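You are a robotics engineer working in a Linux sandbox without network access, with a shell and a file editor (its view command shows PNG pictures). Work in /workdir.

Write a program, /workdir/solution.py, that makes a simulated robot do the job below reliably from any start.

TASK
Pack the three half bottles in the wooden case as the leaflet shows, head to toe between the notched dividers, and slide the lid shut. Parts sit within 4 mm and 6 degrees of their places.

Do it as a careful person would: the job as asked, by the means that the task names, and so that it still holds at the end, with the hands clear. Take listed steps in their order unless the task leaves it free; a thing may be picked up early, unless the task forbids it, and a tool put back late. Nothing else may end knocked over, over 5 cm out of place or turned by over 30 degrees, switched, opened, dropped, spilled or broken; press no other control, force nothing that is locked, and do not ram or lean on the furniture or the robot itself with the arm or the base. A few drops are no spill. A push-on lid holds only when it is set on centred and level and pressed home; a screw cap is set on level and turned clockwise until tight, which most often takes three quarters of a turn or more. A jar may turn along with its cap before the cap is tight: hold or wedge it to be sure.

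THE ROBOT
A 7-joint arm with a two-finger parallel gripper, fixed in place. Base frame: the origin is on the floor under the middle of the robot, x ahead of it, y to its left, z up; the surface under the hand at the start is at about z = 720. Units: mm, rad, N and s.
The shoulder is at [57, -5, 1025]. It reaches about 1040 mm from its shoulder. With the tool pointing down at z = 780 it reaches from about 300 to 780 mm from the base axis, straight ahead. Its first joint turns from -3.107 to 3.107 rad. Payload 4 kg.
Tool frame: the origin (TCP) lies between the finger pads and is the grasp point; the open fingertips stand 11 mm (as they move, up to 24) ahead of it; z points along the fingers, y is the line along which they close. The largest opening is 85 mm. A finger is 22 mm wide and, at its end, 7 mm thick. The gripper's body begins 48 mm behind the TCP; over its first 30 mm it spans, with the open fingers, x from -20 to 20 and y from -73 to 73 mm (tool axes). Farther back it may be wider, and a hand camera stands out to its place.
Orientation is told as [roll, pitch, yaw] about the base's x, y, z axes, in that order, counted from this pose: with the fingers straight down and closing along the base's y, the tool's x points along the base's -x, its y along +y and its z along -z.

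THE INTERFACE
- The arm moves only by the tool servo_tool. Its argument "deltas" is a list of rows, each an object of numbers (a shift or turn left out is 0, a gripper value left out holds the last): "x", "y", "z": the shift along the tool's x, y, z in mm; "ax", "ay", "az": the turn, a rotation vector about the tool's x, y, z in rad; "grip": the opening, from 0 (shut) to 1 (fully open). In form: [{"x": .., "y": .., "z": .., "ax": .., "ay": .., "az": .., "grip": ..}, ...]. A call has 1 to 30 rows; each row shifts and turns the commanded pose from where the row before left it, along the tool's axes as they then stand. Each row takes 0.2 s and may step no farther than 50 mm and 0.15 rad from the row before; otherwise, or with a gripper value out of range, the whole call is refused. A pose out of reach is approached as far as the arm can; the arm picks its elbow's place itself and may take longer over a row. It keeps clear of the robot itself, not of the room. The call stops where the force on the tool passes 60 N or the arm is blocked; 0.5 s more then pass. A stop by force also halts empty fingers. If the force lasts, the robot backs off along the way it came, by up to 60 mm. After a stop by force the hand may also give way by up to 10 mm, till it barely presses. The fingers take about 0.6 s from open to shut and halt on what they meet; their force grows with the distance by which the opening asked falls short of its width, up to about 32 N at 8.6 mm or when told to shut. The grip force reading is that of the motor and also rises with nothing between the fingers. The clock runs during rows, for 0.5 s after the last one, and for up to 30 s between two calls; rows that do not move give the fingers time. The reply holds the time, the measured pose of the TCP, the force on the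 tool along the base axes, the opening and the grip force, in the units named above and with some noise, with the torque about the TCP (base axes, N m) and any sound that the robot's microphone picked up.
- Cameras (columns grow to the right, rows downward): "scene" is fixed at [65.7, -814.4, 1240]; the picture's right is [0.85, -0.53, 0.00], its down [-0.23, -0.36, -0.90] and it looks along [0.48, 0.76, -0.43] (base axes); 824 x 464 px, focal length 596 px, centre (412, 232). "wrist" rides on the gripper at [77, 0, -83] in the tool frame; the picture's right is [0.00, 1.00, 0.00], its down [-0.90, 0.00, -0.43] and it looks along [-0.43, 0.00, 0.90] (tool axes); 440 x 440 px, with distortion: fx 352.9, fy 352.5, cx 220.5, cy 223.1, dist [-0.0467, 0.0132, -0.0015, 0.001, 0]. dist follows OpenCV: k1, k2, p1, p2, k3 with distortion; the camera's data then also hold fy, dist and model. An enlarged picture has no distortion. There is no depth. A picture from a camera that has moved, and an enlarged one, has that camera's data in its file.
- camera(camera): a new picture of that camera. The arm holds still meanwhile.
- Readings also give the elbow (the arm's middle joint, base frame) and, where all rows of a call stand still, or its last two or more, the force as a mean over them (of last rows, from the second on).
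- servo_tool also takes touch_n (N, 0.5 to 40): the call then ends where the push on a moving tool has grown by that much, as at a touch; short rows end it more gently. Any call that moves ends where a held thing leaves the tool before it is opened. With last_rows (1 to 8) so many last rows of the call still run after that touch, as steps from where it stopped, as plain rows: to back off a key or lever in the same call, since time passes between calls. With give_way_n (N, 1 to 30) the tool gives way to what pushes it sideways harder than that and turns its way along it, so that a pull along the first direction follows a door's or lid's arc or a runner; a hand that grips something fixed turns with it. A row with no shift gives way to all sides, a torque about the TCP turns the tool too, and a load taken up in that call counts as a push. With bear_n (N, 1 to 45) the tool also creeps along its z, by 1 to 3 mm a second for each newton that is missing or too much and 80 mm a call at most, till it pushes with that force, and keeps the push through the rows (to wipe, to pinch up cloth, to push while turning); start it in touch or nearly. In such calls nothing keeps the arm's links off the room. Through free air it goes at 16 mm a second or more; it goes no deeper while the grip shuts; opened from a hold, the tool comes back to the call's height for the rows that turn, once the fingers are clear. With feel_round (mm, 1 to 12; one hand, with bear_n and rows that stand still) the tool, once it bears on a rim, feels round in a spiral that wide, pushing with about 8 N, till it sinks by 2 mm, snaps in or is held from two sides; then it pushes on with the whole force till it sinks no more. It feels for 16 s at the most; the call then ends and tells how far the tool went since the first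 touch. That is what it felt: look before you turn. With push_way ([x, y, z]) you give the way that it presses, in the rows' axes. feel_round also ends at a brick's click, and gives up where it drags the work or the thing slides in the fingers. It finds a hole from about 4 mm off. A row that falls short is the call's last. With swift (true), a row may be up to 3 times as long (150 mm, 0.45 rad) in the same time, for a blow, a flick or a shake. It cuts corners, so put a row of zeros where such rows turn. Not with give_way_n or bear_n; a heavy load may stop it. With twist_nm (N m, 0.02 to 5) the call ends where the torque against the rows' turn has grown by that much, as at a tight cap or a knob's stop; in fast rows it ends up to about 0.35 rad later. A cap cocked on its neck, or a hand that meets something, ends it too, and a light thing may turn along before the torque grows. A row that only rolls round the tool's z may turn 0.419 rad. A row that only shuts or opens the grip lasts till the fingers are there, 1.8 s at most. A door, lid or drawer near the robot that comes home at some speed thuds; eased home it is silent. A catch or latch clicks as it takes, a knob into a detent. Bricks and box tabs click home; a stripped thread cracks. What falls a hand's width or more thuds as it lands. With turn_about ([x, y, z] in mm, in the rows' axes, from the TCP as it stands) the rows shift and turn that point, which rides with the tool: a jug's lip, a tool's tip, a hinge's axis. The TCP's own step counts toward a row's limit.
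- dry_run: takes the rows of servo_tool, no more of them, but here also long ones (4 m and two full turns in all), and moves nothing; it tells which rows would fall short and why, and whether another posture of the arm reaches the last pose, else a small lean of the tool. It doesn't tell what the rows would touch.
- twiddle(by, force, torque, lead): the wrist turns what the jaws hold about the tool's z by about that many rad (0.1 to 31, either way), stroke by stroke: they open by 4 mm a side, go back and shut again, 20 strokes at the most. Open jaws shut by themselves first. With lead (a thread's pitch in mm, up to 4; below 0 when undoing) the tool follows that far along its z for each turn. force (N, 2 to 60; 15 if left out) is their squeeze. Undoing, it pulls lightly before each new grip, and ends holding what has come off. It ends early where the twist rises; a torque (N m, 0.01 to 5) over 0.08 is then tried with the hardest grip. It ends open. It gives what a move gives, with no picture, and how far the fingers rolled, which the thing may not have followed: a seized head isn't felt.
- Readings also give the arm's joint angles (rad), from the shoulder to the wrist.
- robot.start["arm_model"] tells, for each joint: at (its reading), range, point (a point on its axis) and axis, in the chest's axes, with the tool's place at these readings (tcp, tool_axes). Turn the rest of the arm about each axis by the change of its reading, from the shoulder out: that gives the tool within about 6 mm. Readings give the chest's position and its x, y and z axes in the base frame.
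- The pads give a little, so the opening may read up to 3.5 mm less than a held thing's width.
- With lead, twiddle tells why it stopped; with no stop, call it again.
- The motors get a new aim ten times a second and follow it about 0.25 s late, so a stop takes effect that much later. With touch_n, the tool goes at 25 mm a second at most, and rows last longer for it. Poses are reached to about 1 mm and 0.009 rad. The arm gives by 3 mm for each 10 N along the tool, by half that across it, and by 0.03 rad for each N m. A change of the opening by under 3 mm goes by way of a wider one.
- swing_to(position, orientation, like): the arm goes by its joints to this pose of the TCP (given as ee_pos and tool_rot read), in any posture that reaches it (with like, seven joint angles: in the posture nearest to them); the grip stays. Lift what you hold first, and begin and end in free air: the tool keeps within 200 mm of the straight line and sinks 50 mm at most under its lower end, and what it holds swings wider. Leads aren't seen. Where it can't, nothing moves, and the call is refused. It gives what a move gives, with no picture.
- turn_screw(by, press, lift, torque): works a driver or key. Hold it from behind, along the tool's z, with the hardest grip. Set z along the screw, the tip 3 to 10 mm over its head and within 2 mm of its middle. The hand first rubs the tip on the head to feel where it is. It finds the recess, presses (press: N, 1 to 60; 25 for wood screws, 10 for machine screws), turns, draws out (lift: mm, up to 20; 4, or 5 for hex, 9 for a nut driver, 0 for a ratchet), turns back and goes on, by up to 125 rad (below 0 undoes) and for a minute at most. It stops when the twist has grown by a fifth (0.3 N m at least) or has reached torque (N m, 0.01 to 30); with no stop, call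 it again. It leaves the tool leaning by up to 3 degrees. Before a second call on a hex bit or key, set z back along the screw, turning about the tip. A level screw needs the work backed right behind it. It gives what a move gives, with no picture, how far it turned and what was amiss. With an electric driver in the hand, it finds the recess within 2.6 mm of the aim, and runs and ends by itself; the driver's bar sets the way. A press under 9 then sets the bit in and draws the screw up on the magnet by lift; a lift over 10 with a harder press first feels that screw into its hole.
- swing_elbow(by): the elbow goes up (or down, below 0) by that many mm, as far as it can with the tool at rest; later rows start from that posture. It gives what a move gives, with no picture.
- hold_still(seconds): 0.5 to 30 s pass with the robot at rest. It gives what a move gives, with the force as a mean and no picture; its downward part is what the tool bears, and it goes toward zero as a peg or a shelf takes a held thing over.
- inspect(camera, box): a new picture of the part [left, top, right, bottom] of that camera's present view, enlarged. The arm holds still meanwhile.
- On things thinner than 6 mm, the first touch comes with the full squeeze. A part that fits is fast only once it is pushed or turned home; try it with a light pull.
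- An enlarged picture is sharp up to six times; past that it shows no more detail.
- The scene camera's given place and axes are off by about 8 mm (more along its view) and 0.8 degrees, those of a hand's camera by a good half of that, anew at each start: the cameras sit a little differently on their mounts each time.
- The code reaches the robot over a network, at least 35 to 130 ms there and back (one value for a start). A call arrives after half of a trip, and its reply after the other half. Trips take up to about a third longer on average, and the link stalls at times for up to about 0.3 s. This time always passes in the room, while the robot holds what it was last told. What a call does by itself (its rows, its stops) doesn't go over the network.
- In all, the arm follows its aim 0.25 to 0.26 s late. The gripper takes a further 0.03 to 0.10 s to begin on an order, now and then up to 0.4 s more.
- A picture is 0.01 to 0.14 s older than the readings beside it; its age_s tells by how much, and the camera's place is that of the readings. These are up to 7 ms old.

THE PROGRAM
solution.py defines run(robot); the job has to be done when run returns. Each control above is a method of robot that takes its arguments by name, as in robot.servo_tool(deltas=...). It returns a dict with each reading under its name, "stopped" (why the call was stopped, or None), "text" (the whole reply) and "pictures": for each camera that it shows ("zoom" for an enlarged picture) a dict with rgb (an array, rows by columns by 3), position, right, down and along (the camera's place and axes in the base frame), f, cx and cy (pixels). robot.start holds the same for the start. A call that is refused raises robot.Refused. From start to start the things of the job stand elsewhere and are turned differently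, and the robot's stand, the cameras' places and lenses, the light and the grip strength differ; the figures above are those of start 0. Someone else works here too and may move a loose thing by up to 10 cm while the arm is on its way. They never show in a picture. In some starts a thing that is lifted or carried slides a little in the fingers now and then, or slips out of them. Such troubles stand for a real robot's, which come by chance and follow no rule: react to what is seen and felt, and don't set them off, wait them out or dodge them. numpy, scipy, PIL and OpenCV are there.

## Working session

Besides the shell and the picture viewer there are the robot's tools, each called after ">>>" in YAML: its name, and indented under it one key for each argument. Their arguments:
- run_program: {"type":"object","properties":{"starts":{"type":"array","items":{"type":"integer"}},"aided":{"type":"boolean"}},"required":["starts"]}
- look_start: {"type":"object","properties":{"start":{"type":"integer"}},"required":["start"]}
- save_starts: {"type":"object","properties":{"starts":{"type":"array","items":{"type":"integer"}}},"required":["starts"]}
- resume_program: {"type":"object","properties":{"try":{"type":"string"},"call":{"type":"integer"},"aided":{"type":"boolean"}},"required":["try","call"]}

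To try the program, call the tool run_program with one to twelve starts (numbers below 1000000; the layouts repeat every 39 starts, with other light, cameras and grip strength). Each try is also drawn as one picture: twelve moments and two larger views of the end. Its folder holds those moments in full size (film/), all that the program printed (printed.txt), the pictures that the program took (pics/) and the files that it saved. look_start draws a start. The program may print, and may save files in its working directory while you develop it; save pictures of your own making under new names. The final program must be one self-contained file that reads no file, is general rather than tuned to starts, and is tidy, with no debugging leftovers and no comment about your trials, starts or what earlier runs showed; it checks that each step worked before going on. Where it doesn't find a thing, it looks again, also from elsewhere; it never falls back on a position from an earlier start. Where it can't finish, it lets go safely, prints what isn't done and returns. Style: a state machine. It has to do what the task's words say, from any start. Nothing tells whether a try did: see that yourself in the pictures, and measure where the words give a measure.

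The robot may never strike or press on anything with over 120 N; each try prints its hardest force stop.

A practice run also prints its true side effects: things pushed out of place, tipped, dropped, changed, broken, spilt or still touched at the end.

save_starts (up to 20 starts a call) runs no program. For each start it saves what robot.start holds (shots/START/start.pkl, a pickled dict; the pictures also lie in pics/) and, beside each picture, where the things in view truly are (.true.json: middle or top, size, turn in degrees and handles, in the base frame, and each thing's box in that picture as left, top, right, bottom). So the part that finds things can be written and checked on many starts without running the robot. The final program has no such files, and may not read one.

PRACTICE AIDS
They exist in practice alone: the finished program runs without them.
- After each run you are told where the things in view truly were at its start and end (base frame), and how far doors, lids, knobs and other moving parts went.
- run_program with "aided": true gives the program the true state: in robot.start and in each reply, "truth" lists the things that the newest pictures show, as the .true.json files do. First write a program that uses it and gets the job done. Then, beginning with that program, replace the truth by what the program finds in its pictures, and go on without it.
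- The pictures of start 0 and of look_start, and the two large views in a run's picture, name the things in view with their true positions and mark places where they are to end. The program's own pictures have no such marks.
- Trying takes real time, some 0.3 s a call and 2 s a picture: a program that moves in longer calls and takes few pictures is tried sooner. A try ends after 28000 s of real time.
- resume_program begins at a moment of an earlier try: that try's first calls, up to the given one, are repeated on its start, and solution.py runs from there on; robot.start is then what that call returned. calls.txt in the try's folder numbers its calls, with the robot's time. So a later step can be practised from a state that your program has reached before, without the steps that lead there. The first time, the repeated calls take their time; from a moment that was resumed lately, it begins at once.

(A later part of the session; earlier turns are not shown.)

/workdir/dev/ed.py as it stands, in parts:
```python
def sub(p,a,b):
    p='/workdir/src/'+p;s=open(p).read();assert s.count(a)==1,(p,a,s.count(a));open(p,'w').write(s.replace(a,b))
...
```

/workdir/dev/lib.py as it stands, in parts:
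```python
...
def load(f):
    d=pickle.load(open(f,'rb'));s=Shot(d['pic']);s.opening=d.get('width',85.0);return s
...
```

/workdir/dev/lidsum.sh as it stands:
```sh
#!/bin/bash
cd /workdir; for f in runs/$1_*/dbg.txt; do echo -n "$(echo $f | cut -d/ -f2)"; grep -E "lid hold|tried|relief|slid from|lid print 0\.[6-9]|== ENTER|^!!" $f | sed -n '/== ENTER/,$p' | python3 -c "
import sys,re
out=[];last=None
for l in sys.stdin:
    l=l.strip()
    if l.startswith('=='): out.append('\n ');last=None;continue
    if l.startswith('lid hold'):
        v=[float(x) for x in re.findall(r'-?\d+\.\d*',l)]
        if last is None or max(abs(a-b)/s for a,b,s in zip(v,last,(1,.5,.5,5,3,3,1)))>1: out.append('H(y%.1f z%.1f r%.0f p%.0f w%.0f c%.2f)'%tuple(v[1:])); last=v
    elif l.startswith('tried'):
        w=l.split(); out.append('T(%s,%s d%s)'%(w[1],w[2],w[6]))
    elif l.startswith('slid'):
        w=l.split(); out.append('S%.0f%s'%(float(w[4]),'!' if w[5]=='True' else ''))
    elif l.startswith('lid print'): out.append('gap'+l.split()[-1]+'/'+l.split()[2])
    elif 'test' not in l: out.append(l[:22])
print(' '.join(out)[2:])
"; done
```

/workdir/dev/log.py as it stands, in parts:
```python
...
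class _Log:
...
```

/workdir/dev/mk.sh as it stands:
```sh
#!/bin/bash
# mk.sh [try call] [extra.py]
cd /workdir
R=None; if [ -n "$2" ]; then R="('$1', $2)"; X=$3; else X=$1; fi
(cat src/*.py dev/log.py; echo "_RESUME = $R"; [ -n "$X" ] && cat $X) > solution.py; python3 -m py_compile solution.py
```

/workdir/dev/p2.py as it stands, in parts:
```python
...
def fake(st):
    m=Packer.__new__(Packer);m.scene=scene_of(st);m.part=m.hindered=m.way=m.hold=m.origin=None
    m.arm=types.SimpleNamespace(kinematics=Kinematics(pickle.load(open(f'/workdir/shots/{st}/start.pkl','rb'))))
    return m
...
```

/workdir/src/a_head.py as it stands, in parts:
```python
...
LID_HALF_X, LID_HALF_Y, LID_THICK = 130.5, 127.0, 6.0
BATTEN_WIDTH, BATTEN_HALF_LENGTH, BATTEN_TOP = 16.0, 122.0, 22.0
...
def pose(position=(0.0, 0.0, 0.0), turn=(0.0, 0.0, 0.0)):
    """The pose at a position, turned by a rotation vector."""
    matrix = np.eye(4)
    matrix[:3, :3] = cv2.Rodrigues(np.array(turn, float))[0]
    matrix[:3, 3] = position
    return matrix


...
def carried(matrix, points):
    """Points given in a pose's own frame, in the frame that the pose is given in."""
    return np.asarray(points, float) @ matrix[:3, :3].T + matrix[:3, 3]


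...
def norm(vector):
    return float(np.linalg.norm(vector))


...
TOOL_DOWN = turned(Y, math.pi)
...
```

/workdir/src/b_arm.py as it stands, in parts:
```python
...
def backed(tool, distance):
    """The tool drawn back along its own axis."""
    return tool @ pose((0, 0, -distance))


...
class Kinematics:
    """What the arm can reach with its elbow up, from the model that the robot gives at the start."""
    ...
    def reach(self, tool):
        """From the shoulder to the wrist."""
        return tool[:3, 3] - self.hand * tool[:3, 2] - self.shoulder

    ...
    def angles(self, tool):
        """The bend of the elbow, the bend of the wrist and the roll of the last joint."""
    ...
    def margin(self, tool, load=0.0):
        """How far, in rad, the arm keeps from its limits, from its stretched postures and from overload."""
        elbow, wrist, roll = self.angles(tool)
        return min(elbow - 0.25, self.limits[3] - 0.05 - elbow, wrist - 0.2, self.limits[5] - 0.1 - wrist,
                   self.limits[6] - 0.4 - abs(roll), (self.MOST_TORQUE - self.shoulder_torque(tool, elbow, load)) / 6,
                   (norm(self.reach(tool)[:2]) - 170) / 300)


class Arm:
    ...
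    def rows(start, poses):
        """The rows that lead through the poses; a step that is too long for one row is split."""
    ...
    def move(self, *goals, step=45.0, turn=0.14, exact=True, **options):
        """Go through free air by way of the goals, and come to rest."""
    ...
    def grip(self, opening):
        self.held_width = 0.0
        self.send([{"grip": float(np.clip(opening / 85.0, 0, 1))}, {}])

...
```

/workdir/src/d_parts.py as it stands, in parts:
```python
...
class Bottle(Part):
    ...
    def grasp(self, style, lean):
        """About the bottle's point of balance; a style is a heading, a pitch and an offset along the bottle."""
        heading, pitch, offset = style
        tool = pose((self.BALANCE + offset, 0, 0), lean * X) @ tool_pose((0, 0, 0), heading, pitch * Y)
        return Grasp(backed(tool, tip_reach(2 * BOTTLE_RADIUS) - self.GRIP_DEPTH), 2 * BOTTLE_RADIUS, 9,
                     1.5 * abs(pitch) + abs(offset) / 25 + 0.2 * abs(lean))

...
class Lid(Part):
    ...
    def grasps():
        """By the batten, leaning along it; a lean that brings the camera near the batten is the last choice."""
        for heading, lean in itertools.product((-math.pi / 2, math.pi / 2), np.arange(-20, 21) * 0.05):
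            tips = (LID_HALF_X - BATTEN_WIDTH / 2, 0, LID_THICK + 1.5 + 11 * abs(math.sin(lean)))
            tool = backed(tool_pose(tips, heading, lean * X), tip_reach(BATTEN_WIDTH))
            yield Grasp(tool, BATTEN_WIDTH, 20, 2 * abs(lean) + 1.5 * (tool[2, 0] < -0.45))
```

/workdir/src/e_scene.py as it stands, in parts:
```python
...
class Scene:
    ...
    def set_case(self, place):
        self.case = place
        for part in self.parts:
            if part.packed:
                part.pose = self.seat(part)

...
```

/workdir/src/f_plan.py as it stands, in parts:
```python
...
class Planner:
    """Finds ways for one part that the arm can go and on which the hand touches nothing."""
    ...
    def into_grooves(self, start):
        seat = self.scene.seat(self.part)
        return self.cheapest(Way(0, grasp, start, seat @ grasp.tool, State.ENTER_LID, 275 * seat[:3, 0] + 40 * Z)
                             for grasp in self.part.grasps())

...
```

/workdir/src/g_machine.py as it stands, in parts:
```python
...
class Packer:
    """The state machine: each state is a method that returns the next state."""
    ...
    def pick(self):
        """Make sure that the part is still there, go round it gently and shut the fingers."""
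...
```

```bash
cd /workdir; cat > dev/body.py <<'E'
def run(robot):
    m = Packer(_Log(robot)); arm = m.arm
    def T(x, y, z, lean, yaw=-1.535):
        t = pose((x, y, z)); t[:3, :3] = Rotation.from_euler('xyz', (0, -lean, yaw)).as_matrix(); return t @ TOOL_DOWN
    arm.grip(16)
    arm.move(T(330, 40, 930, 0.8), exact=False)
    for lean in (0.6, 0.8, 0.9, 1.0):
        for y in (0, 13, 28, 43):
            try: arm.move(T(215, y, 836, lean), exact=False)
            except Setback as e: print(e)
            lo, hi, why = 100, 200, ''
            for _ in range(7):
                x = (lo + hi) / 2
                r = robot.dry_run(deltas=arm.rows(arm.pose, [T(x, y, 836, lean)]))
                if 'short' in r['text']: lo, why = x, r['text']
                else: hi = x
            print(lean, y, 'x min %.1f' % hi, 'body' if 'body' in why else why[:120], 'elbow %.3f' % arm.kinematics.angles(T(hi, y, 836, lean))[0])
    print(r['text'][:300])
E
dev/mk.sh dev/body.py
```

```text
(no output)
```

>>> run_program:
  starts: [29]
  aided: true

```text
start 29: the program ran to its end; ended at 44 s after 130 calls; force stops 0; side effects: none; picture: runs/033_start29/film.png
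truly, at the start (base frame, mm): wooden case middle [555.0, 13.0, 769.0], turned -178.0 degrees; wide notched divider middle [410.0, 300.0, 745.0], turned -90.0 degrees; wide notched divider middle [450.0, 300.0, 745.0], turned -90.0 degrees; narrow notched divider middle [410.0, -300.0, 745.0], turned -90.0 degrees; narrow notched divider middle [450.0, -300.0, 745.0], turned -90.0 degrees; red wine half bottle middle [684.0, 300.0, 763.0], turned 180.0 degrees; white wine half bottle middle [610.0, 300.0, 763.0], turned 0.0 degrees; rose wine half bottle middle [536.0, 300.0, 763.0], turned 180.0 degrees; sliding lid middle [617.0, -314.0, 757.0], turned -90.0 degrees
truly, at the end (base frame, mm): wooden case middle [555.0, 13.0, 769.0], turned -178.0 degrees; wide notched divider middle [410.0, 300.0, 745.0], turned -90.0 degrees; wide notched divider middle [450.0, 300.0, 745.0], turned -90.0 degrees; narrow notched divider middle [410.0, -300.0, 745.0], turned -90.0 degrees; narrow notched divider middle [450.0, -300.0, 745.0], turned -90.0 degrees; red wine half bottle middle [684.0, 300.0, 763.0], turned 180.0 degrees; white wine half bottle middle [610.0, 300.0, 763.0], turned 0.0 degrees; rose wine half bottle middle [536.0, 300.0, 763.0], turned 180.0 degrees; sliding lid middle [617.0, -314.0, 757.0], turned -90.0 degrees
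0.6 0 x min 200.0 would fall short: row 1 (row 1: joint 4 at its end (1 is at the shoulder); short by 12.0 mm and 0.0 rad; no clear postur elbow 2.567
0.6 13 x min 181.2 would fall short: row 1 (row 1: joint 4 at its end (1 is at the shoulder); short by 8.0 mm and 0.0 rad; no clear posture elbow 2.565
0.6 28 x min 157.0 would fall short: row 2 (row 2: joint 4 at its end (1 is at the shoulder); short by 9.0 mm and 0.0 rad; no clear posture elbow 2.557
0.6 43 x min 128.1 body elbow 2.543
0.8 0 x min 168.0 body elbow 2.515
0.8 13 x min 154.7 body elbow 2.492
0.8 28 x min 142.2 body elbow 2.459
0.8 43 x min 127.3 body elbow 2.424
0.9 0 x min 164.8 body elbow 2.464
0.9 13 x min 153.1 body elbow 2.437
0.9 28 x min 140.6 body elbow 2.402
0.9 43 x min 128.1 body elbow 2.364
1.0 0 x min 159.4 body elbow 2.414
1.0 13 x min 149.2 body elbow 2.384
1.0 28 x min 137.5 body elbow 2.347
1.0 43 x min 127.3 body elbow 2.306
every row is in reach
```

```bash
cd /workdir; python3 - <<'E'
exec(open('/workdir/dev/lib.py').read())
K=Kinematics(pickle.load(open('/workdir/shots/29/start.pkl','rb')));print(K.shoulder)
D=[(.6,43,128.1),(.8,0,168),(.8,13,154.7),(.8,28,142.2),(.8,43,127.3),(.9,0,164.8),(.9,13,153.1),(.9,28,140.6),(.9,43,128.1),(1,0,159.4),(1,13,149.2),(1,28,137.5),(1,43,127.3)]
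def T(x, y, z, lean, yaw=-1.535):
    t = pose((x, y, z)); t[:3, :3] = Rotation.from_euler('xyz', (0, -lean, yaw)).as_matrix(); return t @ TOOL_DOWN
for s in (40,60,80,100,120):
    print(s,np.round([norm((backed(T(x,y,836,l),s)[:3,3]-K.shoulder)[:2]) for l,y,x in D]))
print([ (st,Kinematics(pickle.load(open('/workdir/shots/%d/start.pkl'%st,'rb'))).shoulder.round()[:2]) for st in range(0,39,3)])
for r in ('028_start224','029_start234','028_start195','026_start68'):
    s=pickle.load(open('/workdir/runs/%s/first.pkl'%r,'rb'));print(r,Kinematics(s).shoulder)
E
```

```text
[  62.59904   -4.6125  1024.8    ]
40 [ 95. 110. 102. 100.  99. 107. 102. 100. 102. 103. 100.  99. 103.]
60 [104. 114. 109. 109. 110. 113. 110. 110. 114. 110. 109. 111. 117.]
80 [113. 120. 117. 119. 122. 120. 119. 122. 127. 119. 120. 123. 131.]
100 [122. 128. 126. 130. 135. 129. 130. 134. 141. 129. 132. 137. 145.]
120 [131. 137. 137. 141. 147. 140. 142. 147. 155. 141. 145. 151. 161.]
[(0, array([57., -5.])), (3, array([56., -4.])), (6, array([64., -3.])), (9, array([56., -4.])), (12, array([58., -5.])), (15, array([60., -5.])), (18, array([60., -5.])), (21, array([60., -5.])), (24, array([59., -6.])), (27, array([65.,  3.])), (30, array([60., -5.])), (33, array([65., -3.])), (36, array([60., -5.]))]
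028_start224 [  55.79932   -3.41116 1024.9    ]
029_start234 [  61.49896   -5.2123  1024.8    ]
028_start195 [  56.69912   -4.41138 1024.7    ]
026_start68 [  57.79902   -4.91154 1024.8    ]
```

```bash
cd /workdir; cat > /tmp/lg.py <<'E'
exec(open('/workdir/dev/p2.py').read())
out=[]
for st,kin in [(s,None) for s in range(39)]+[(29,r) for r in ('028_start224','029_start234','026_start68')]+[(0,'029_start234')]:
    m=fake(st);sc=m.scene
    if kin: m.arm.kinematics=Kinematics(pickle.load(open('/workdir/runs/%s/first.pkl'%kin,'rb')))
    for p in sc.parts[:7]: p.packed=True
    sc.set_case(sc.case)
    w=Planner(m.arm.kinematics,sc,sc.lid).into_grooves(sc.lid.pose)
    s='%d:'%st+('%.2f/%.0f'%(math.asin(w.pick[0,2]),w.grasp.tool[1,3]) if w else 'NONE')
    if st in (0,29) and w:
        sc.lid.misses=[w.pick];w=Planner(m.arm.kinematics,sc,sc.lid).into_grooves(sc.lid.pose);s+=' then %.2f/%.0f'%(math.asin(w.pick[0,2]),w.grasp.tool[1,3])
    out.append(s)
print('  '.join(out))
E
python3 /tmp/lg.py; python3 - <<'E'
exec(open('dev/ed.py').read())
sub('b_arm.py','''"""How far, in rad, the arm keeps from its limits, from its stretched postures and from overload."""''',
'''"""How far, in rad, the arm keeps from its limits, from its stretched postures, from overload and from the body."""''')
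sub('b_arm.py','''                   (norm(self.reach(tool)[:2]) - 170) / 300)''',
'''                   (norm(self.reach(tool)[:2]) - 170) / 300, (norm((carried(tool, -60 * Z) - self.shoulder)[:2]) - 118) / 100)''')
sub('d_parts.py','''        for heading, lean in itertools.product((-math.pi / 2, math.pi / 2), np.arange(-20, 21) * 0.05):
            tips = (LID_HALF_X - BATTEN_WIDTH / 2, 0, LID_THICK + 1.5 + 11 * abs(math.sin(lean)))''',
'''        for heading, lean, aside in itertools.product((-math.pi / 2, math.pi / 2), np.arange(-20, 21) * 0.05, (0, 10, 20, 30)):
            tips = (LID_HALF_X - BATTEN_WIDTH / 2, -math.copysign(aside, lean), LID_THICK + 1.5 + 11 * abs(math.sin(lean)))''')
sub('d_parts.py','20, 2 * abs(lean) + 1.5 *','20, 2 * abs(lean) + aside / 50 + 1.5 *')
E
time python3 /tmp/lg.py
```

```text
0:0.60/-14 then 0.80/-17  1:-0.00/0  2:0.25/-6  3:0.20/-5  4:-0.00/0  5:0.35/-8  6:0.10/-2  7:0.05/-1  8:0.35/-8  9:0.10/-2  10:-0.00/0  11:0.25/-6  12:-0.00/0  13:0.20/-5  14:-0.00/0  15:-0.00/0  16:-0.00/0  17:0.30/-7  18:0.35/-8  19:0.25/-6  20:-0.00/0  21:-0.00/0  22:-0.00/0  23:0.25/-6  24:0.05/-1  25:0.05/-1  26:-0.10/2  27:-0.00/0  28:0.35/-8  29:0.80/-17 then 0.80/-17  30:0.20/-5  31:0.20/-5  32:0.35/-8  33:-0.00/0  34:0.10/-2  35:0.10/-2  36:-0.00/0  37:-0.00/0  38:-0.00/0  29:0.80/-17 then 0.80/-17  29:0.80/-17 then 0.80/-17  29:0.80/-17 then 0.80/-17  0:0.60/-14 then 0.80/-17
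0:0.45/-41 then 0.60/-14  1:-0.00/0  2:0.25/-6  3:0.20/-5  4:-0.00/0  5:0.35/-8  6:0.10/-2  7:0.05/-1  8:0.35/-8  9:0.10/-2  10:-0.00/0  11:0.25/-6  12:-0.00/0  13:0.20/-5  14:-0.00/0  15:-0.00/0  16:-0.00/0  17:0.30/-7  18:0.35/-8  19:0.25/-6  20:-0.00/0  21:-0.00/0  22:-0.00/0  23:0.25/-6  24:0.05/-1  25:0.05/-1  26:-0.10/2  27:-0.00/0  28:0.35/-8  29:0.60/-44 then 0.80/-37  30:0.20/-5  31:0.20/-5  32:0.35/-8  33:-0.00/0  34:0.10/-2  35:0.10/-2  36:-0.00/0  37:-0.00/0  38:-0.00/0  29:0.65/-35 then 0.60/-44  29:0.60/-44 then 0.80/-37  29:0.65/-35 then 0.60/-44  0:0.45/-41 then 0.60/-14
real	0m7.342s
user	0m7.444s
sys	0m0.084s
```

```bash
cd /workdir; python3 - <<'E'
exec(open('dev/ed.py').read())
sub('d_parts.py','(0, 10, 20, 30)','(0, 12, 24)')
sub('d_parts.py','aside / 50','aside / 25')
sub('d_parts.py','"""By the batten, leaning along it;','"""At or near the batten\'s middle, leaning along it;')
E
python3 /tmp/lg.py; cat > dev/drill_f.py <<'E'
_DO, _DROP = [7], []
E
cat dev/drill.py >> dev/drill_f.py; dev/mk.sh dev/drill_f.py
```

```text
0:0.60/-14 then 0.80/-17  1:-0.00/0  2:0.25/-6  3:0.20/-5  4:-0.00/0  5:0.35/-8  6:0.10/-2  7:0.05/-1  8:0.35/-8  9:0.10/-2  10:-0.00/0  11:0.25/-6  12:-0.00/0  13:0.20/-5  14:-0.00/0  15:-0.00/0  16:-0.00/0  17:0.30/-7  18:0.35/-8  19:0.25/-6  20:-0.00/0  21:-0.00/0  22:-0.00/0  23:0.25/-6  24:0.05/-1  25:0.05/-1  26:-0.10/2  27:-0.00/0  28:0.35/-8  29:0.90/-31 then 0.70/-40  30:0.20/-5  31:0.20/-5  32:0.35/-8  33:-0.00/0  34:0.10/-2  35:0.10/-2  36:-0.00/0  37:-0.00/0  38:-0.00/0  29:0.75/-28 then 0.65/-39  29:0.85/-30 then 0.65/-39  29:0.80/-29 then 0.65/-39  0:0.60/-14 then 0.80/-17
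```

>>> run_program:
  starts: [29,68,224,107]
  aided: true

```text
start 29: the program ran to its end; ended at 143 s after 56 calls; force stops 0; side effects: none; picture: runs/034_start29/film.png
truly, at the start (base frame, mm): wooden case middle [555.0, 13.0, 769.0], turned -178.0 degrees; wide notched divider middle [410.0, 300.0, 745.0], turned -90.0 degrees; wide notched divider middle [450.0, 300.0, 745.0], turned -90.0 degrees; narrow notched divider middle [410.0, -300.0, 745.0], turned -90.0 degrees; narrow notched divider middle [450.0, -300.0, 745.0], turned -90.0 degrees; red wine half bottle middle [684.0, 300.0, 763.0], turned 180.0 degrees; white wine half bottle middle [610.0, 300.0, 763.0], turned 0.0 degrees; rose wine half bottle middle [536.0, 300.0, 763.0], turned 180.0 degrees; sliding lid middle [617.0, -314.0, 757.0], turned -90.0 degrees
truly, at the end (base frame, mm): wooden case middle [559.0, 11.0, 769.0], turned -178.0 degrees; wide notched divider middle [410.0, 300.0, 745.0], turned -90.0 degrees; wide notched divider middle [450.0, 300.0, 745.0], turned -90.0 degrees; narrow notched divider middle [410.0, -300.0, 745.0], turned -90.0 degrees; narrow notched divider middle [450.0, -300.0, 745.0], turned -90.0 degrees; red wine half bottle middle [684.0, 300.0, 763.0], turned 180.0 degrees; white wine half bottle middle [610.0, 300.0, 763.0], turned 0.0 degrees; rose wine half bottle middle [536.0, 300.0, 763.0], turned 180.0 degrees; sliding lid middle [553.0, 11.0, 814.0], turned -178.0 degrees; leaflet middle [860.0, 58.0, 853.0], turned -92.0 degrees
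RESULT 7:ok/1.0/0
The case is packed and shut.

start 68: the program ran to its end; ended at 186 s after 78 calls; force stops 0; side effects: none; picture: runs/034_start68/film.png
truly, at the start (base frame, mm): wooden case middle [555.0, 13.0, 769.0], turned -178.0 degrees; wide notched divider middle [410.0, 300.0, 745.0], turned -90.0 degrees; wide notched divider middle [450.0, 300.0, 745.0], turned -90.0 degrees; narrow notched divider middle [410.0, -300.0, 745.0], turned -90.0 degrees; narrow notched divider middle [450.0, -300.0, 745.0], turned -90.0 degrees; red wine half bottle middle [684.0, 300.0, 763.0], turned 180.0 degrees; white wine half bottle middle [610.0, 300.0, 763.0], turned 0.0 degrees; rose wine half bottle middle [536.0, 300.0, 763.0], turned 180.0 degrees; sliding lid middle [617.0, -314.0, 757.0], turned -90.0 degrees; leaflet middle [860.0, 58.0, 853.0], turned -92.0 degrees
truly, at the end (base frame, mm): wooden case middle [570.0, 11.0, 769.0], turned -178.0 degrees; wide notched divider middle [410.0, 300.0, 745.0], turned -90.0 degrees; wide notched divider middle [450.0, 300.0, 745.0], turned -90.0 degrees; narrow notched divider middle [410.0, -300.0, 745.0], turned -90.0 degrees; narrow notched divider middle [450.0, -300.0, 745.0], turned -90.0 degrees; red wine half bottle middle [684.0, 300.0, 763.0], turned 180.0 degrees; white wine half bottle middle [610.0, 300.0, 763.0], turned 0.0 degrees; rose wine half bottle middle [536.0, 300.0, 763.0], turned 180.0 degrees; sliding lid middle [565.0, 10.0, 814.0], turned -178.0 degrees; leaflet middle [860.0, 58.0, 853.0], turned -92.0 degrees
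RESULT 7:ok/2.0/0
The case is packed and shut.

start 224: the program ran to its end; ended at 950 s after 288 calls; force stops 0; side effects: none; picture: runs/034_start224/film.png
truly, at the start (base frame, mm): wooden case middle [555.0, 13.0, 769.0], turned -178.0 degrees; wide notched divider middle [410.0, 300.0, 745.0], turned -90.0 degrees; wide notched divider middle [450.0, 300.0, 745.0], turned -90.0 degrees; narrow notched divider middle [410.0, -300.0, 745.0], turned -90.0 degrees; narrow notched divider middle [450.0, -300.0, 745.0], turned -90.0 degrees; red wine half bottle middle [684.0, 300.0, 763.0], turned 180.0 degrees; white wine half bottle middle [610.0, 300.0, 763.0], turned 0.0 degrees; rose wine half bottle middle [536.0, 300.0, 763.0], turned 180.0 degrees; sliding lid middle [617.0, -314.0, 757.0], turned -90.0 degrees
truly, at the end (base frame, mm): wooden case middle [654.0, 4.0, 769.0], turned -171.0 degrees; wide notched divider middle [410.0, 300.0, 745.0], turned -90.0 degrees; wide notched divider middle [450.0, 300.0, 745.0], turned -90.0 degrees; narrow notched divider middle [410.0, -300.0, 745.0], turned -90.0 degrees; narrow notched divider middle [450.0, -300.0, 745.0], turned -90.0 degrees; red wine half bottle middle [684.0, 300.0, 763.0], turned 180.0 degrees; white wine half bottle middle [610.0, 300.0, 763.0], turned 0.0 degrees; rose wine half bottle middle [536.0, 300.0, 763.0], turned 180.0 degrees; sliding lid middle [423.0, -9.0, 801.0], turned 171.0 degrees
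search, lid: it is not to be seen
search, lid: it is not to be seen
RESULT 7:FAIL/1.0/8
Not packed: lid.

start 107: the program ran to its end; ended at 143 s after 55 calls; force stops 0; side effects: none; picture: runs/034_start107/film.png
truly, at the start (base frame, mm): wooden case middle [555.0, 13.0, 769.0], turned -178.0 degrees; wide notched divider middle [410.0, 300.0, 745.0], turned -90.0 degrees; wide notched divider middle [450.0, 300.0, 745.0], turned -90.0 degrees; narrow notched divider middle [410.0, -300.0, 745.0], turned -90.0 degrees; narrow notched divider middle [450.0, -300.0, 745.0], turned -90.0 degrees; red wine half bottle middle [684.0, 300.0, 763.0], turned 180.0 degrees; white wine half bottle middle [610.0, 300.0, 763.0], turned 0.0 degrees; rose wine half bottle middle [536.0, 300.0, 763.0], turned 180.0 degrees; sliding lid middle [617.0, -314.0, 757.0], turned -90.0 degrees
truly, at the end (base frame, mm): wooden case middle [557.0, 13.0, 769.0], turned -178.0 degrees; wide notched divider middle [410.0, 300.0, 745.0], turned -90.0 degrees; wide notched divider middle [450.0, 300.0, 745.0], turned -90.0 degrees; narrow notched divider middle [410.0, -300.0, 745.0], turned -90.0 degrees; narrow notched divider middle [450.0, -300.0, 745.0], turned -90.0 degrees; red wine half bottle middle [684.0, 300.0, 763.0], turned 180.0 degrees; white wine half bottle middle [610.0, 300.0, 763.0], turned 0.0 degrees; rose wine half bottle middle [536.0, 300.0, 763.0], turned 180.0 degrees; sliding lid middle [552.0, 12.0, 814.0], turned -178.0 degrees; leaflet middle [860.0, 58.0, 853.0], turned -92.0 degrees
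RESULT 7:ok/1.0/0
The case is packed and shut.
```

```bash
cd /workdir; dev/lidsum.sh 034 | cut -c1-220; sed -n '/== ENTER_LID/,/== FIND/p' runs/034_start224/dbg.txt | grep -v "fit case" | head -50 | cut -c1-175
```

```text
034_start107 H(y-0.3 z-4.6 r-77 p-22 w-2 c0.94) T(0,3.3 d16.7) relief 0.28 S62 S156 S252 S264 gap-1/0.94
034_start224 H(y0.1 z-0.1 r-1 p-14 w-6 c0.91) T(0,3.3 d4.7) relief 0.33 S59 S119! S119! S119! S136! !! it is not to be see !! it is not to be see
034_start29 H(y-0.3 z0.1 r-1 p-6 w1 c0.95) T(0,3.3 d16.7) relief 0.37 S63 S157 S252 S266 gap0/0.93
034_start68 H(y-0.2 z0.1 r-0 p-18 w-5 c0.95) T(0,3.3 d5.2) relief 0.16 S62 S154 S251 S265 gap10/0.95 S264 gap0/0.97
== ENTER_LID lid call 30 t 79.7 real 64 cpu 17
      send 31 t 86.3 [ 327.9 -161.2  925.9] [-0.021, -0.801, 2.856] F [0.4, -0.6, -2.1] T [0.15, -0.12, 0.01] w 16.0 25.0 q [-0.7  0.8 -0.5  1.5  0.3  1.7 -0.1] 
      send 32 t 91.5 [152.8  24.7 925.7] [-0.002, -0.803, -1.531] F [-0.2, 0.0, -1.9] T [0.06, 0.23, -0.02] w 16.0 25.0 q [ 0.4  0.6 -1.1  2.4  0.5  1.4 -0.4] 
      picture, call 33
    lid hold [ 0.05  0.15 -0.14] [ -0.7 -13.5  -5.8] corr 0.913
      send 34 t 94.2 [154.6  26.3 875.8] [0.019, -0.806, -1.546] F [0.4, -0.5, -0.9] T [0.06, 0.19, -0.02] w 16.0 24.8 q [ 0.6  0.7 -1.   2.4  0.6  1.3 -0.5] 
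      send 35 t 96.8 [154.2  27.3 839.8] [0.019, -0.806, -1.544] F [-0.2, 0.4, -1.2] T [0.04, 0.22, 0.0] w 16.0 24.7 q [ 0.6  0.8 -0.9  2.4  0.7  1.2 -0.6] 
      send 36 t 98.2 [154.3  27.4 839.9] [0.019, -0.806, -1.546] F [0.2, 0.0, -1.1] T [0.04, 0.15, -0.02] w 16.0 24.5 q [ 0.6  0.8 -0.9  2.4  0.7  1.2 -0.6] 
      picture, call 37
    lid hold [ 0.06  0.2  -0.13] [ -0.7 -14.2  -5.7] corr 0.933
      settle 0 [ 5.1  0.3 -0.6] [ 0. -1.  1.]
      send 38 t 99.3 [159.2  28.  839.5] [0.019, -0.804, -1.548] F [-0.9, -0.6, -2.2] T [0.07, 0.19, 0.04] w 16.0 24.9 q [ 0.6  0.8 -0.9  2.4  0.7  1.2 -0.6] 
      settle 1 [ 0.3  0.1 -0.1] [-2. -1.  3.]
      send 39 t 102.0 [168.2  28.1 839.3] [0.023, -0.811, -1.555] F [1.1, -0.9, -2.7] T [0.04, 0.17, 0.03] w 16.0 24.8 q [ 0.6  0.8 -0.8  2.4  0.7  1.2 -0.6] stopped in row 11
    tried 0 3.3 face 0 depth 4.7 True
      send 40 t 104.9 [178.2  28.5 840. ] [0.026, -0.81, -1.574] F [-2.2, -0.2, -1.3] T [0.25, 0.22, -0.17] w 16.0 25.3 q [ 0.6  0.8 -0.8  2.4  0.7  1.2 -0.5] 
      send 41 t 106.5 [178.4  28.3 832. ] [0.044, -0.812, -1.59] F [-0.9, 0.1, 0.0] T [0.06, -0.18, -0.25] w 16.0 25.5 q [ 0.6  0.9 -0.8  2.4  0.7  1.2 -0.6] 
    relief 0.33
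      send 42 t 107.9 [178.8  28.7 837.9] [0.026, -0.812, -1.576] F [-0.8, -0.6, -1.9] T [0.03, 0.23, -0.11] w 16.0 24.9 q [ 0.6  0.8 -0.8  2.4  0.7  1.2 -0.5] 
== SLIDE_LID lid call 42 t 107.9 real 80 cpu 18
      send 43 t 110.8 [222.8  30.2 838.2] [0.028, -0.811, -1.578] F [-1.8, 0.5, -1.2] T [-0.02, 0.41, -0.2] w 16.0 24.5 q [ 0.5  0.8 -0.8  2.3  0.8  1.3 -0.4] 
    slid from 14.7 to 58.8 False
      send 44 t 114.8 [282.5  32.2 837.7] [0.039, -0.815, -1.579] F [-1.5, 0.7, 0.0] T [0.03, 0.13, -0.01] w 16.0 24.9 q [ 0.4  0.8 -0.7  2.2  0.9  1.3 -0.3] stopped in row 17
    slid from 58.8 to 119.0 True
      send 45 t 116.1 [282.7  32.5 837.3] [0.035, -0.815, -1.581] F [-0.2, 0.4, -0.2] T [-0.2, 0.08, -0.07] w 16.0 24.8 q [ 0.4  0.8 -0.7  2.2  0.9  1.3 -0.2] stopped in row 4
      send 46 t 117.0 [282.8  32.4 837.6] [0.033, -0.813, -1.581] F [0.4, 1.0, -1.4] T [0.04, 0.22, -0.22] w 16.0 24.2 q [ 0.4  0.8 -0.7  2.2  0.9  1.3 -0.2] stopped in row 2:
    slid from 118.9 to 118.9 True
      send 47 t 118.6 [283.   32.6 838.5] [0.032, -0.813, -1.58] F [-1.2, 0.7, -0.8] T [0.05, 0.11, 0.05] w 16.0 25.2 q [ 0.4  0.8 -0.7  2.2  0.9  1.3 -0.2] stopped in row 5: 
      send 48 t 119.5 [283.   32.5 838.1] [0.026, -0.812, -1.58] F [-1.1, -0.5, -2.2] T [0.01, 0.16, -0.09] w 16.0 25.9 q [ 0.4  0.8 -0.7  2.2  0.9  1.3 -0.2] stopped in row 2
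    slid from 119.1 to 118.9 True
      send 49 t 121.8 [289.8  33.5 839.6] [0.024, -0.815, -1.606] F [-4.1, 0.4, -1.9] T [-0.09, 0.1, -0.33] w 16.7 24.7 q [ 0.3  0.8 -0.7  2.2  0.9  1.4 -0.2] 
      send 50 t 123.4 [302.8  33.5 839.7] [0.03, -0.824, -1.646] F [0.0, -1.9, -1.4] T [0.09, -0.03, -0.43] w 17.3 25.2 q [ 0.3  0.8 -0.7  2.1  0.9  1.4 -0.2] stopped in row 6
    slid from 124.5 to 135.9 True
      send 51 t 125.5 [308.1  37.2 839.5] [0.017, -0.813, -1.66] F [-7.5, 2.0, -0.8] T [0.02, 0.13, -0.61] w 17.3 25.2 q [ 0.3  0.8 -0.7  2.1  0.8  1.4 -0.2] 
    at [121.3   9.5   3.7] [ 0.4 -0.2 -6.7]
      send 52 t 127.0 [308.2  37.1 839.3] [0.014, -0.813, -1.658] F [0.2, 0.2, -0.4] T [0.0, 0.0, 0.02] w 21.3 0.1 q [ 0.3  0.8 -0.7  2.1  0.8  1.4 -0.1] 
      send 53 t 128.6 [309.2  55.6 856.3] [0.018, -0.808, -1.639] F [0.4, 0.2, -0.3] T [0.02, 0.02, 0.01] w 21.3 0.0 q [ 0.3  0.8 -0.7  2.1  0.8  1.4 -0.1] 
      send 54 t 130.6 [311.5 106.  905. ] [0.018, -0.808, -1.639] F [0.2, -1.0, 0.8] T [0.0, 0.02, 0.01] w 21.3 0.0 q [ 0.4  0.7 -0.8  1.9  0.7  1.6 -0. ] 
      send 55 t 131.9 [311.5 105.9 904.9] [0.018, -0.808, -1.639] F [-0.5, -0.2, -0.9] T [0.01, 0.04, 0.01] w 85.2 0.0 q [ 0.4  0.7 -0.8  1.9  0.7  1.6 -0. ] 
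== CHECK lid call 55 t 131.9 real 94 cpu 18
      send 56 t 137.7 [ 498.4   67.  1031.1] [0.007, 0.354, -3.138] F [0.4, -1.0, 0.3] T [0.0, -0.01, -0.01] w 85.2 0.1 q [-0.4  0.2 -0.6  1.8  0.3  0.8 -0.4] 
      picture, call 57
      send 58 t 139.9 [ 498.5  -42.8 1030.5] [0.002, 0.347, 3.138] F [0.8, 0.2, -0.4] T [-0.02, 0.0, 0.01] w 85.2 0.1 q [-0.6  0.1 -0.6  1.8  0.1  0.8  0. ] 
      picture, call 59
      send 60 t 143.6 [ 598.1   58.5 1030.4] [-0.007, 0.351, -3.14] F [-0.3, 0.4, -0.1] T [0.02, -0.01, -0.03] w 85.2 0.1 q [-0.3  0.4 -0.6  1.6  0.3  0.9 -0.4] 
      picture, call 61
      send 62 t 145.8 [ 597.   -50.8 1031.2] [0.0, 0.346, 3.138] F [0.2, 0.2, 0.7] T [0.02, 0.06, 0.02] w 85.2 0.0 q [-0.5  0.4 -0.6  1.5  0.3  0.9 -0.1] 
      picture, call 63
    lid print 0.04 on top 0.04 gap 100
== FIND lid call 63 t 145.8 real 101 cpu 19
```

View /workdir/runs/034_start224/film.png

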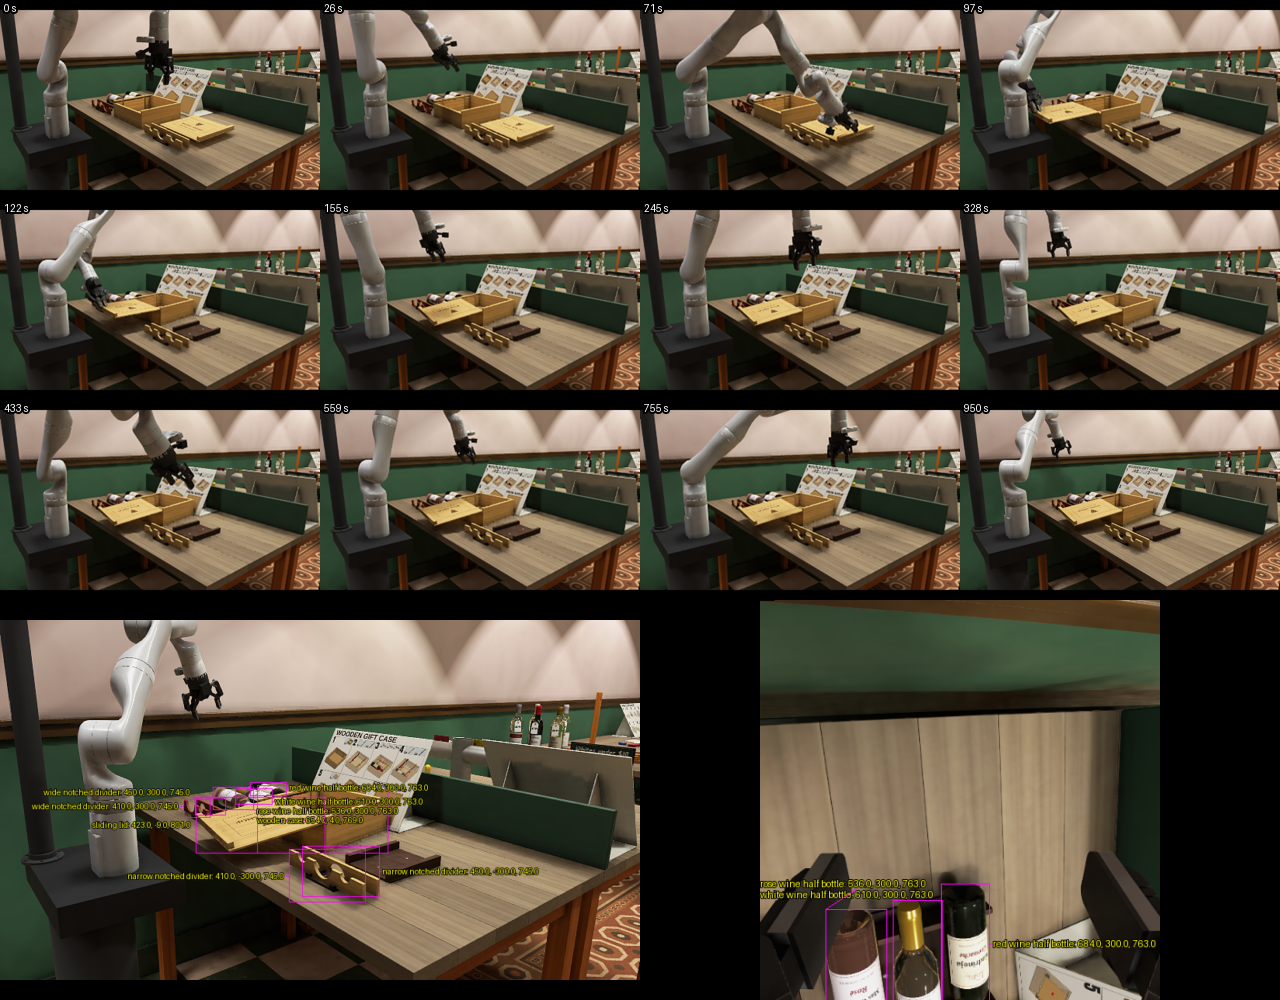

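```bash
cd /workdir; python3 - <<'E'
import re,glob
for f in sorted(glob.glob('runs/029_*/dbg.txt')+glob.glob('runs/03[1-4]_*/dbg.txt')):
    L=open(f).read().split('\n')
    yaw=lambda l: eval(re.findall(r'\[.*?\]',l)[1])[2]
    for i,l in enumerate(L):
        if l.strip().startswith('tried'):
            s=[x for x in L[:i] if x.strip().startswith('send')]; n=[x for x in L[i:] if x.strip().startswith('send')]
            y0=yaw(s[-2]); d=lambda x: round(1000*((yaw(x)-y0+3.1416)%6.2832-3.1416))
            print(f.split('/')[1],l.strip()[5:],d(s[-1]),[d(x) for x in n[:6]])
E
sed -n '/== SEARCH lid/,/!!/p' runs/034_start224/dbg.txt | grep "fit lid" | head -5 | cut -c1-150
```

```text
029_start234  0 3.3 face 0 depth 16.6 False 1 [-7, -7, 0, 0, -2, 2881]
029_start234  0 3.3 face 0 depth 16.1 False 0 [-7, -7, 1, -2, 2, 7]
029_start235  0 3.3 face 0 depth 16.7 False 0 [0, 0, 0, 0, 4, -3]
029_start237  0 3.3 face 0 depth 15.7 False 0 [-5, -3, 0, 0, 0, 2]
029_start238  0 3.3 face 0 depth 0.2 True -4 [0, 0, 0, 0, 0, -2]
029_start238  -1.3 3.3 face 0 depth 17.3 False 0 [-2, -2, -4, -4, -2, -11]
029_start240  0 3.3 face 0 depth 16.7 False 0 [-2, -2, 0, 0, 0, 64]
029_start240  0 3.3 face 0 depth 8.6 True 2 [4, -4, -3, 2, 0, 2]
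029_start252  0 3.3 face 0 depth 0.9 True -1 [-1, -1, 10, 10, 8, 5]
029_start252  -1.3 3.3 face 0 depth 17.1 False -2 [-5, -4, 1, 0, 0, 7]
029_start254  0 3.3 face 0 depth 16.1 False 0 [-2, 0, 0, 0, 0, 0]
029_start256  0 3.3 face 0 depth 16.9 False 0 [0, 0, -1, -1, -2, 7]
029_start260  0 3.3 face 0 depth 15.6 False 0 [2, 2, 0, 0, 0, 0]
029_start262  0 3.3 face 0 depth 16.3 False 1 [-4, -1, 0, 1, -2, -4]
029_start263  0 3.3 face 0 depth 0.1 True -2 [1, 0, 0, -9, -9, -2]
029_start263  -1.3 3.3 face 0 depth 15.8 False 0 [-9, -9, -2, -2, 5, 3]
029_start271  0 3.3 face 0 depth 17.0 False 0 [0, 1, 0, 0, 0, 0]
031_start0  0 3.3 face 0 depth 16.1 False 2 [-14, 2, -1, 2, -17, -17]
031_start10  0 3.3 face 0 depth 17.2 False 0 [-1, 2, 2, 0, 0, 11]
031_start12  0 3.3 face 0 depth 16.4 False 0 [0, 0, 2, 0, 2, 1]
031_start19  0 3.3 face 0 depth 17.2 False 0 [-6, 0, 0, -2, -6, -4]
031_start2  0 3.3 face 0 depth 16.6 False 2 [-4, 0, -2, -2, 5, 5]
031_start8  0 3.3 face 0 depth 15.5 False 0 [-8, 0, 0, 0, 0, 0]
031_start9  0 3.3 face 0 depth 3.1 True -6 [-20, -23, -20, -16, -13, -4]
032_start14  0 3.3 face 0 depth 17.3 False 0 [-2, 0, 0, -9, -6, -7]
032_start20  0 3.3 face 0 depth 17.4 False 0 [-1, 0, 0, 0, 18, 23]
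032_start26  0 3.3 face 0 depth 16.3 False 0 [1, 0, 1, 1, 3, -2]
032_start29  0 3.3 face 0 depth 16.8 False 0 [0, 0, 0, -2, 2914, 1542]
032_start29  0 3.3 face 0 depth 16.5 False 0 [-11, 0, -2, -2, -2, -2]
032_start33  0 3.3 face 0 depth 16.4 False 2 [-2, 0, 0, -2, 2, 2]
032_start37  0 3.3 face 0 depth 16.9 False 1 [0, 0, 2, 2, 0, -2]
032_start5  0 3.3 face 0 depth 16.7 False 0 [-6, 1, 0, -1, -1, -1]
032_start65  0 3.3 face 0 depth 17.2 False 0 [1, 0, 0, -2, -2, 0]
034_start107  0 3.3 face 0 depth 16.7 False 0 [-12, 5, -4, -5, -11, -10]
034_start224  0 3.3 face 0 depth 4.7 True -7 [-26, -42, -28, -30, -31, -33]
034_start29  0 3.3 face 0 depth 16.7 False 2 [-11, 2, 2, 1, 1, 2]
034_start68  0 3.3 face 0 depth 5.2 True 0 [-2, -3, 3, 4, 4, 2]
    fit lid [424.2  -9.7 788.9] yaw 171.41 tilt [-7.9 -2.4] share 0.86/971 wk 0.77 d [  3.2   8.  -18.1] [-2.6  8.3 -3.7]
    fit lid [428.7  -3.4 804.9] yaw 173.92 tilt [-0.6 -1.5] share 0.11/928 wk 0.09 d [-0.8  1.5 -2. ] [-1.9  0.9 -1.3]
    fit lid [424.2  -9.7 788.9] yaw 171.41 tilt [-7.9 -2.4] share 0.86/971 wk 0.77 d [-0.  4.  0.] [ 0. -0.  0.]
    fit lid [424.2  -9.7 788.9] yaw 171.41 tilt [-7.9 -2.4] share 0.86/971 wk 0.77 d [ 0. -4. -0.] [0. 0. 0.]
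    fit lid [424.2  -9.7 788.9] yaw 171.41 tilt [-7.9 -2.4] share 0.86/971 wk 0.77 d [-0.  0.  4.] [-0.  0. -0.]
```

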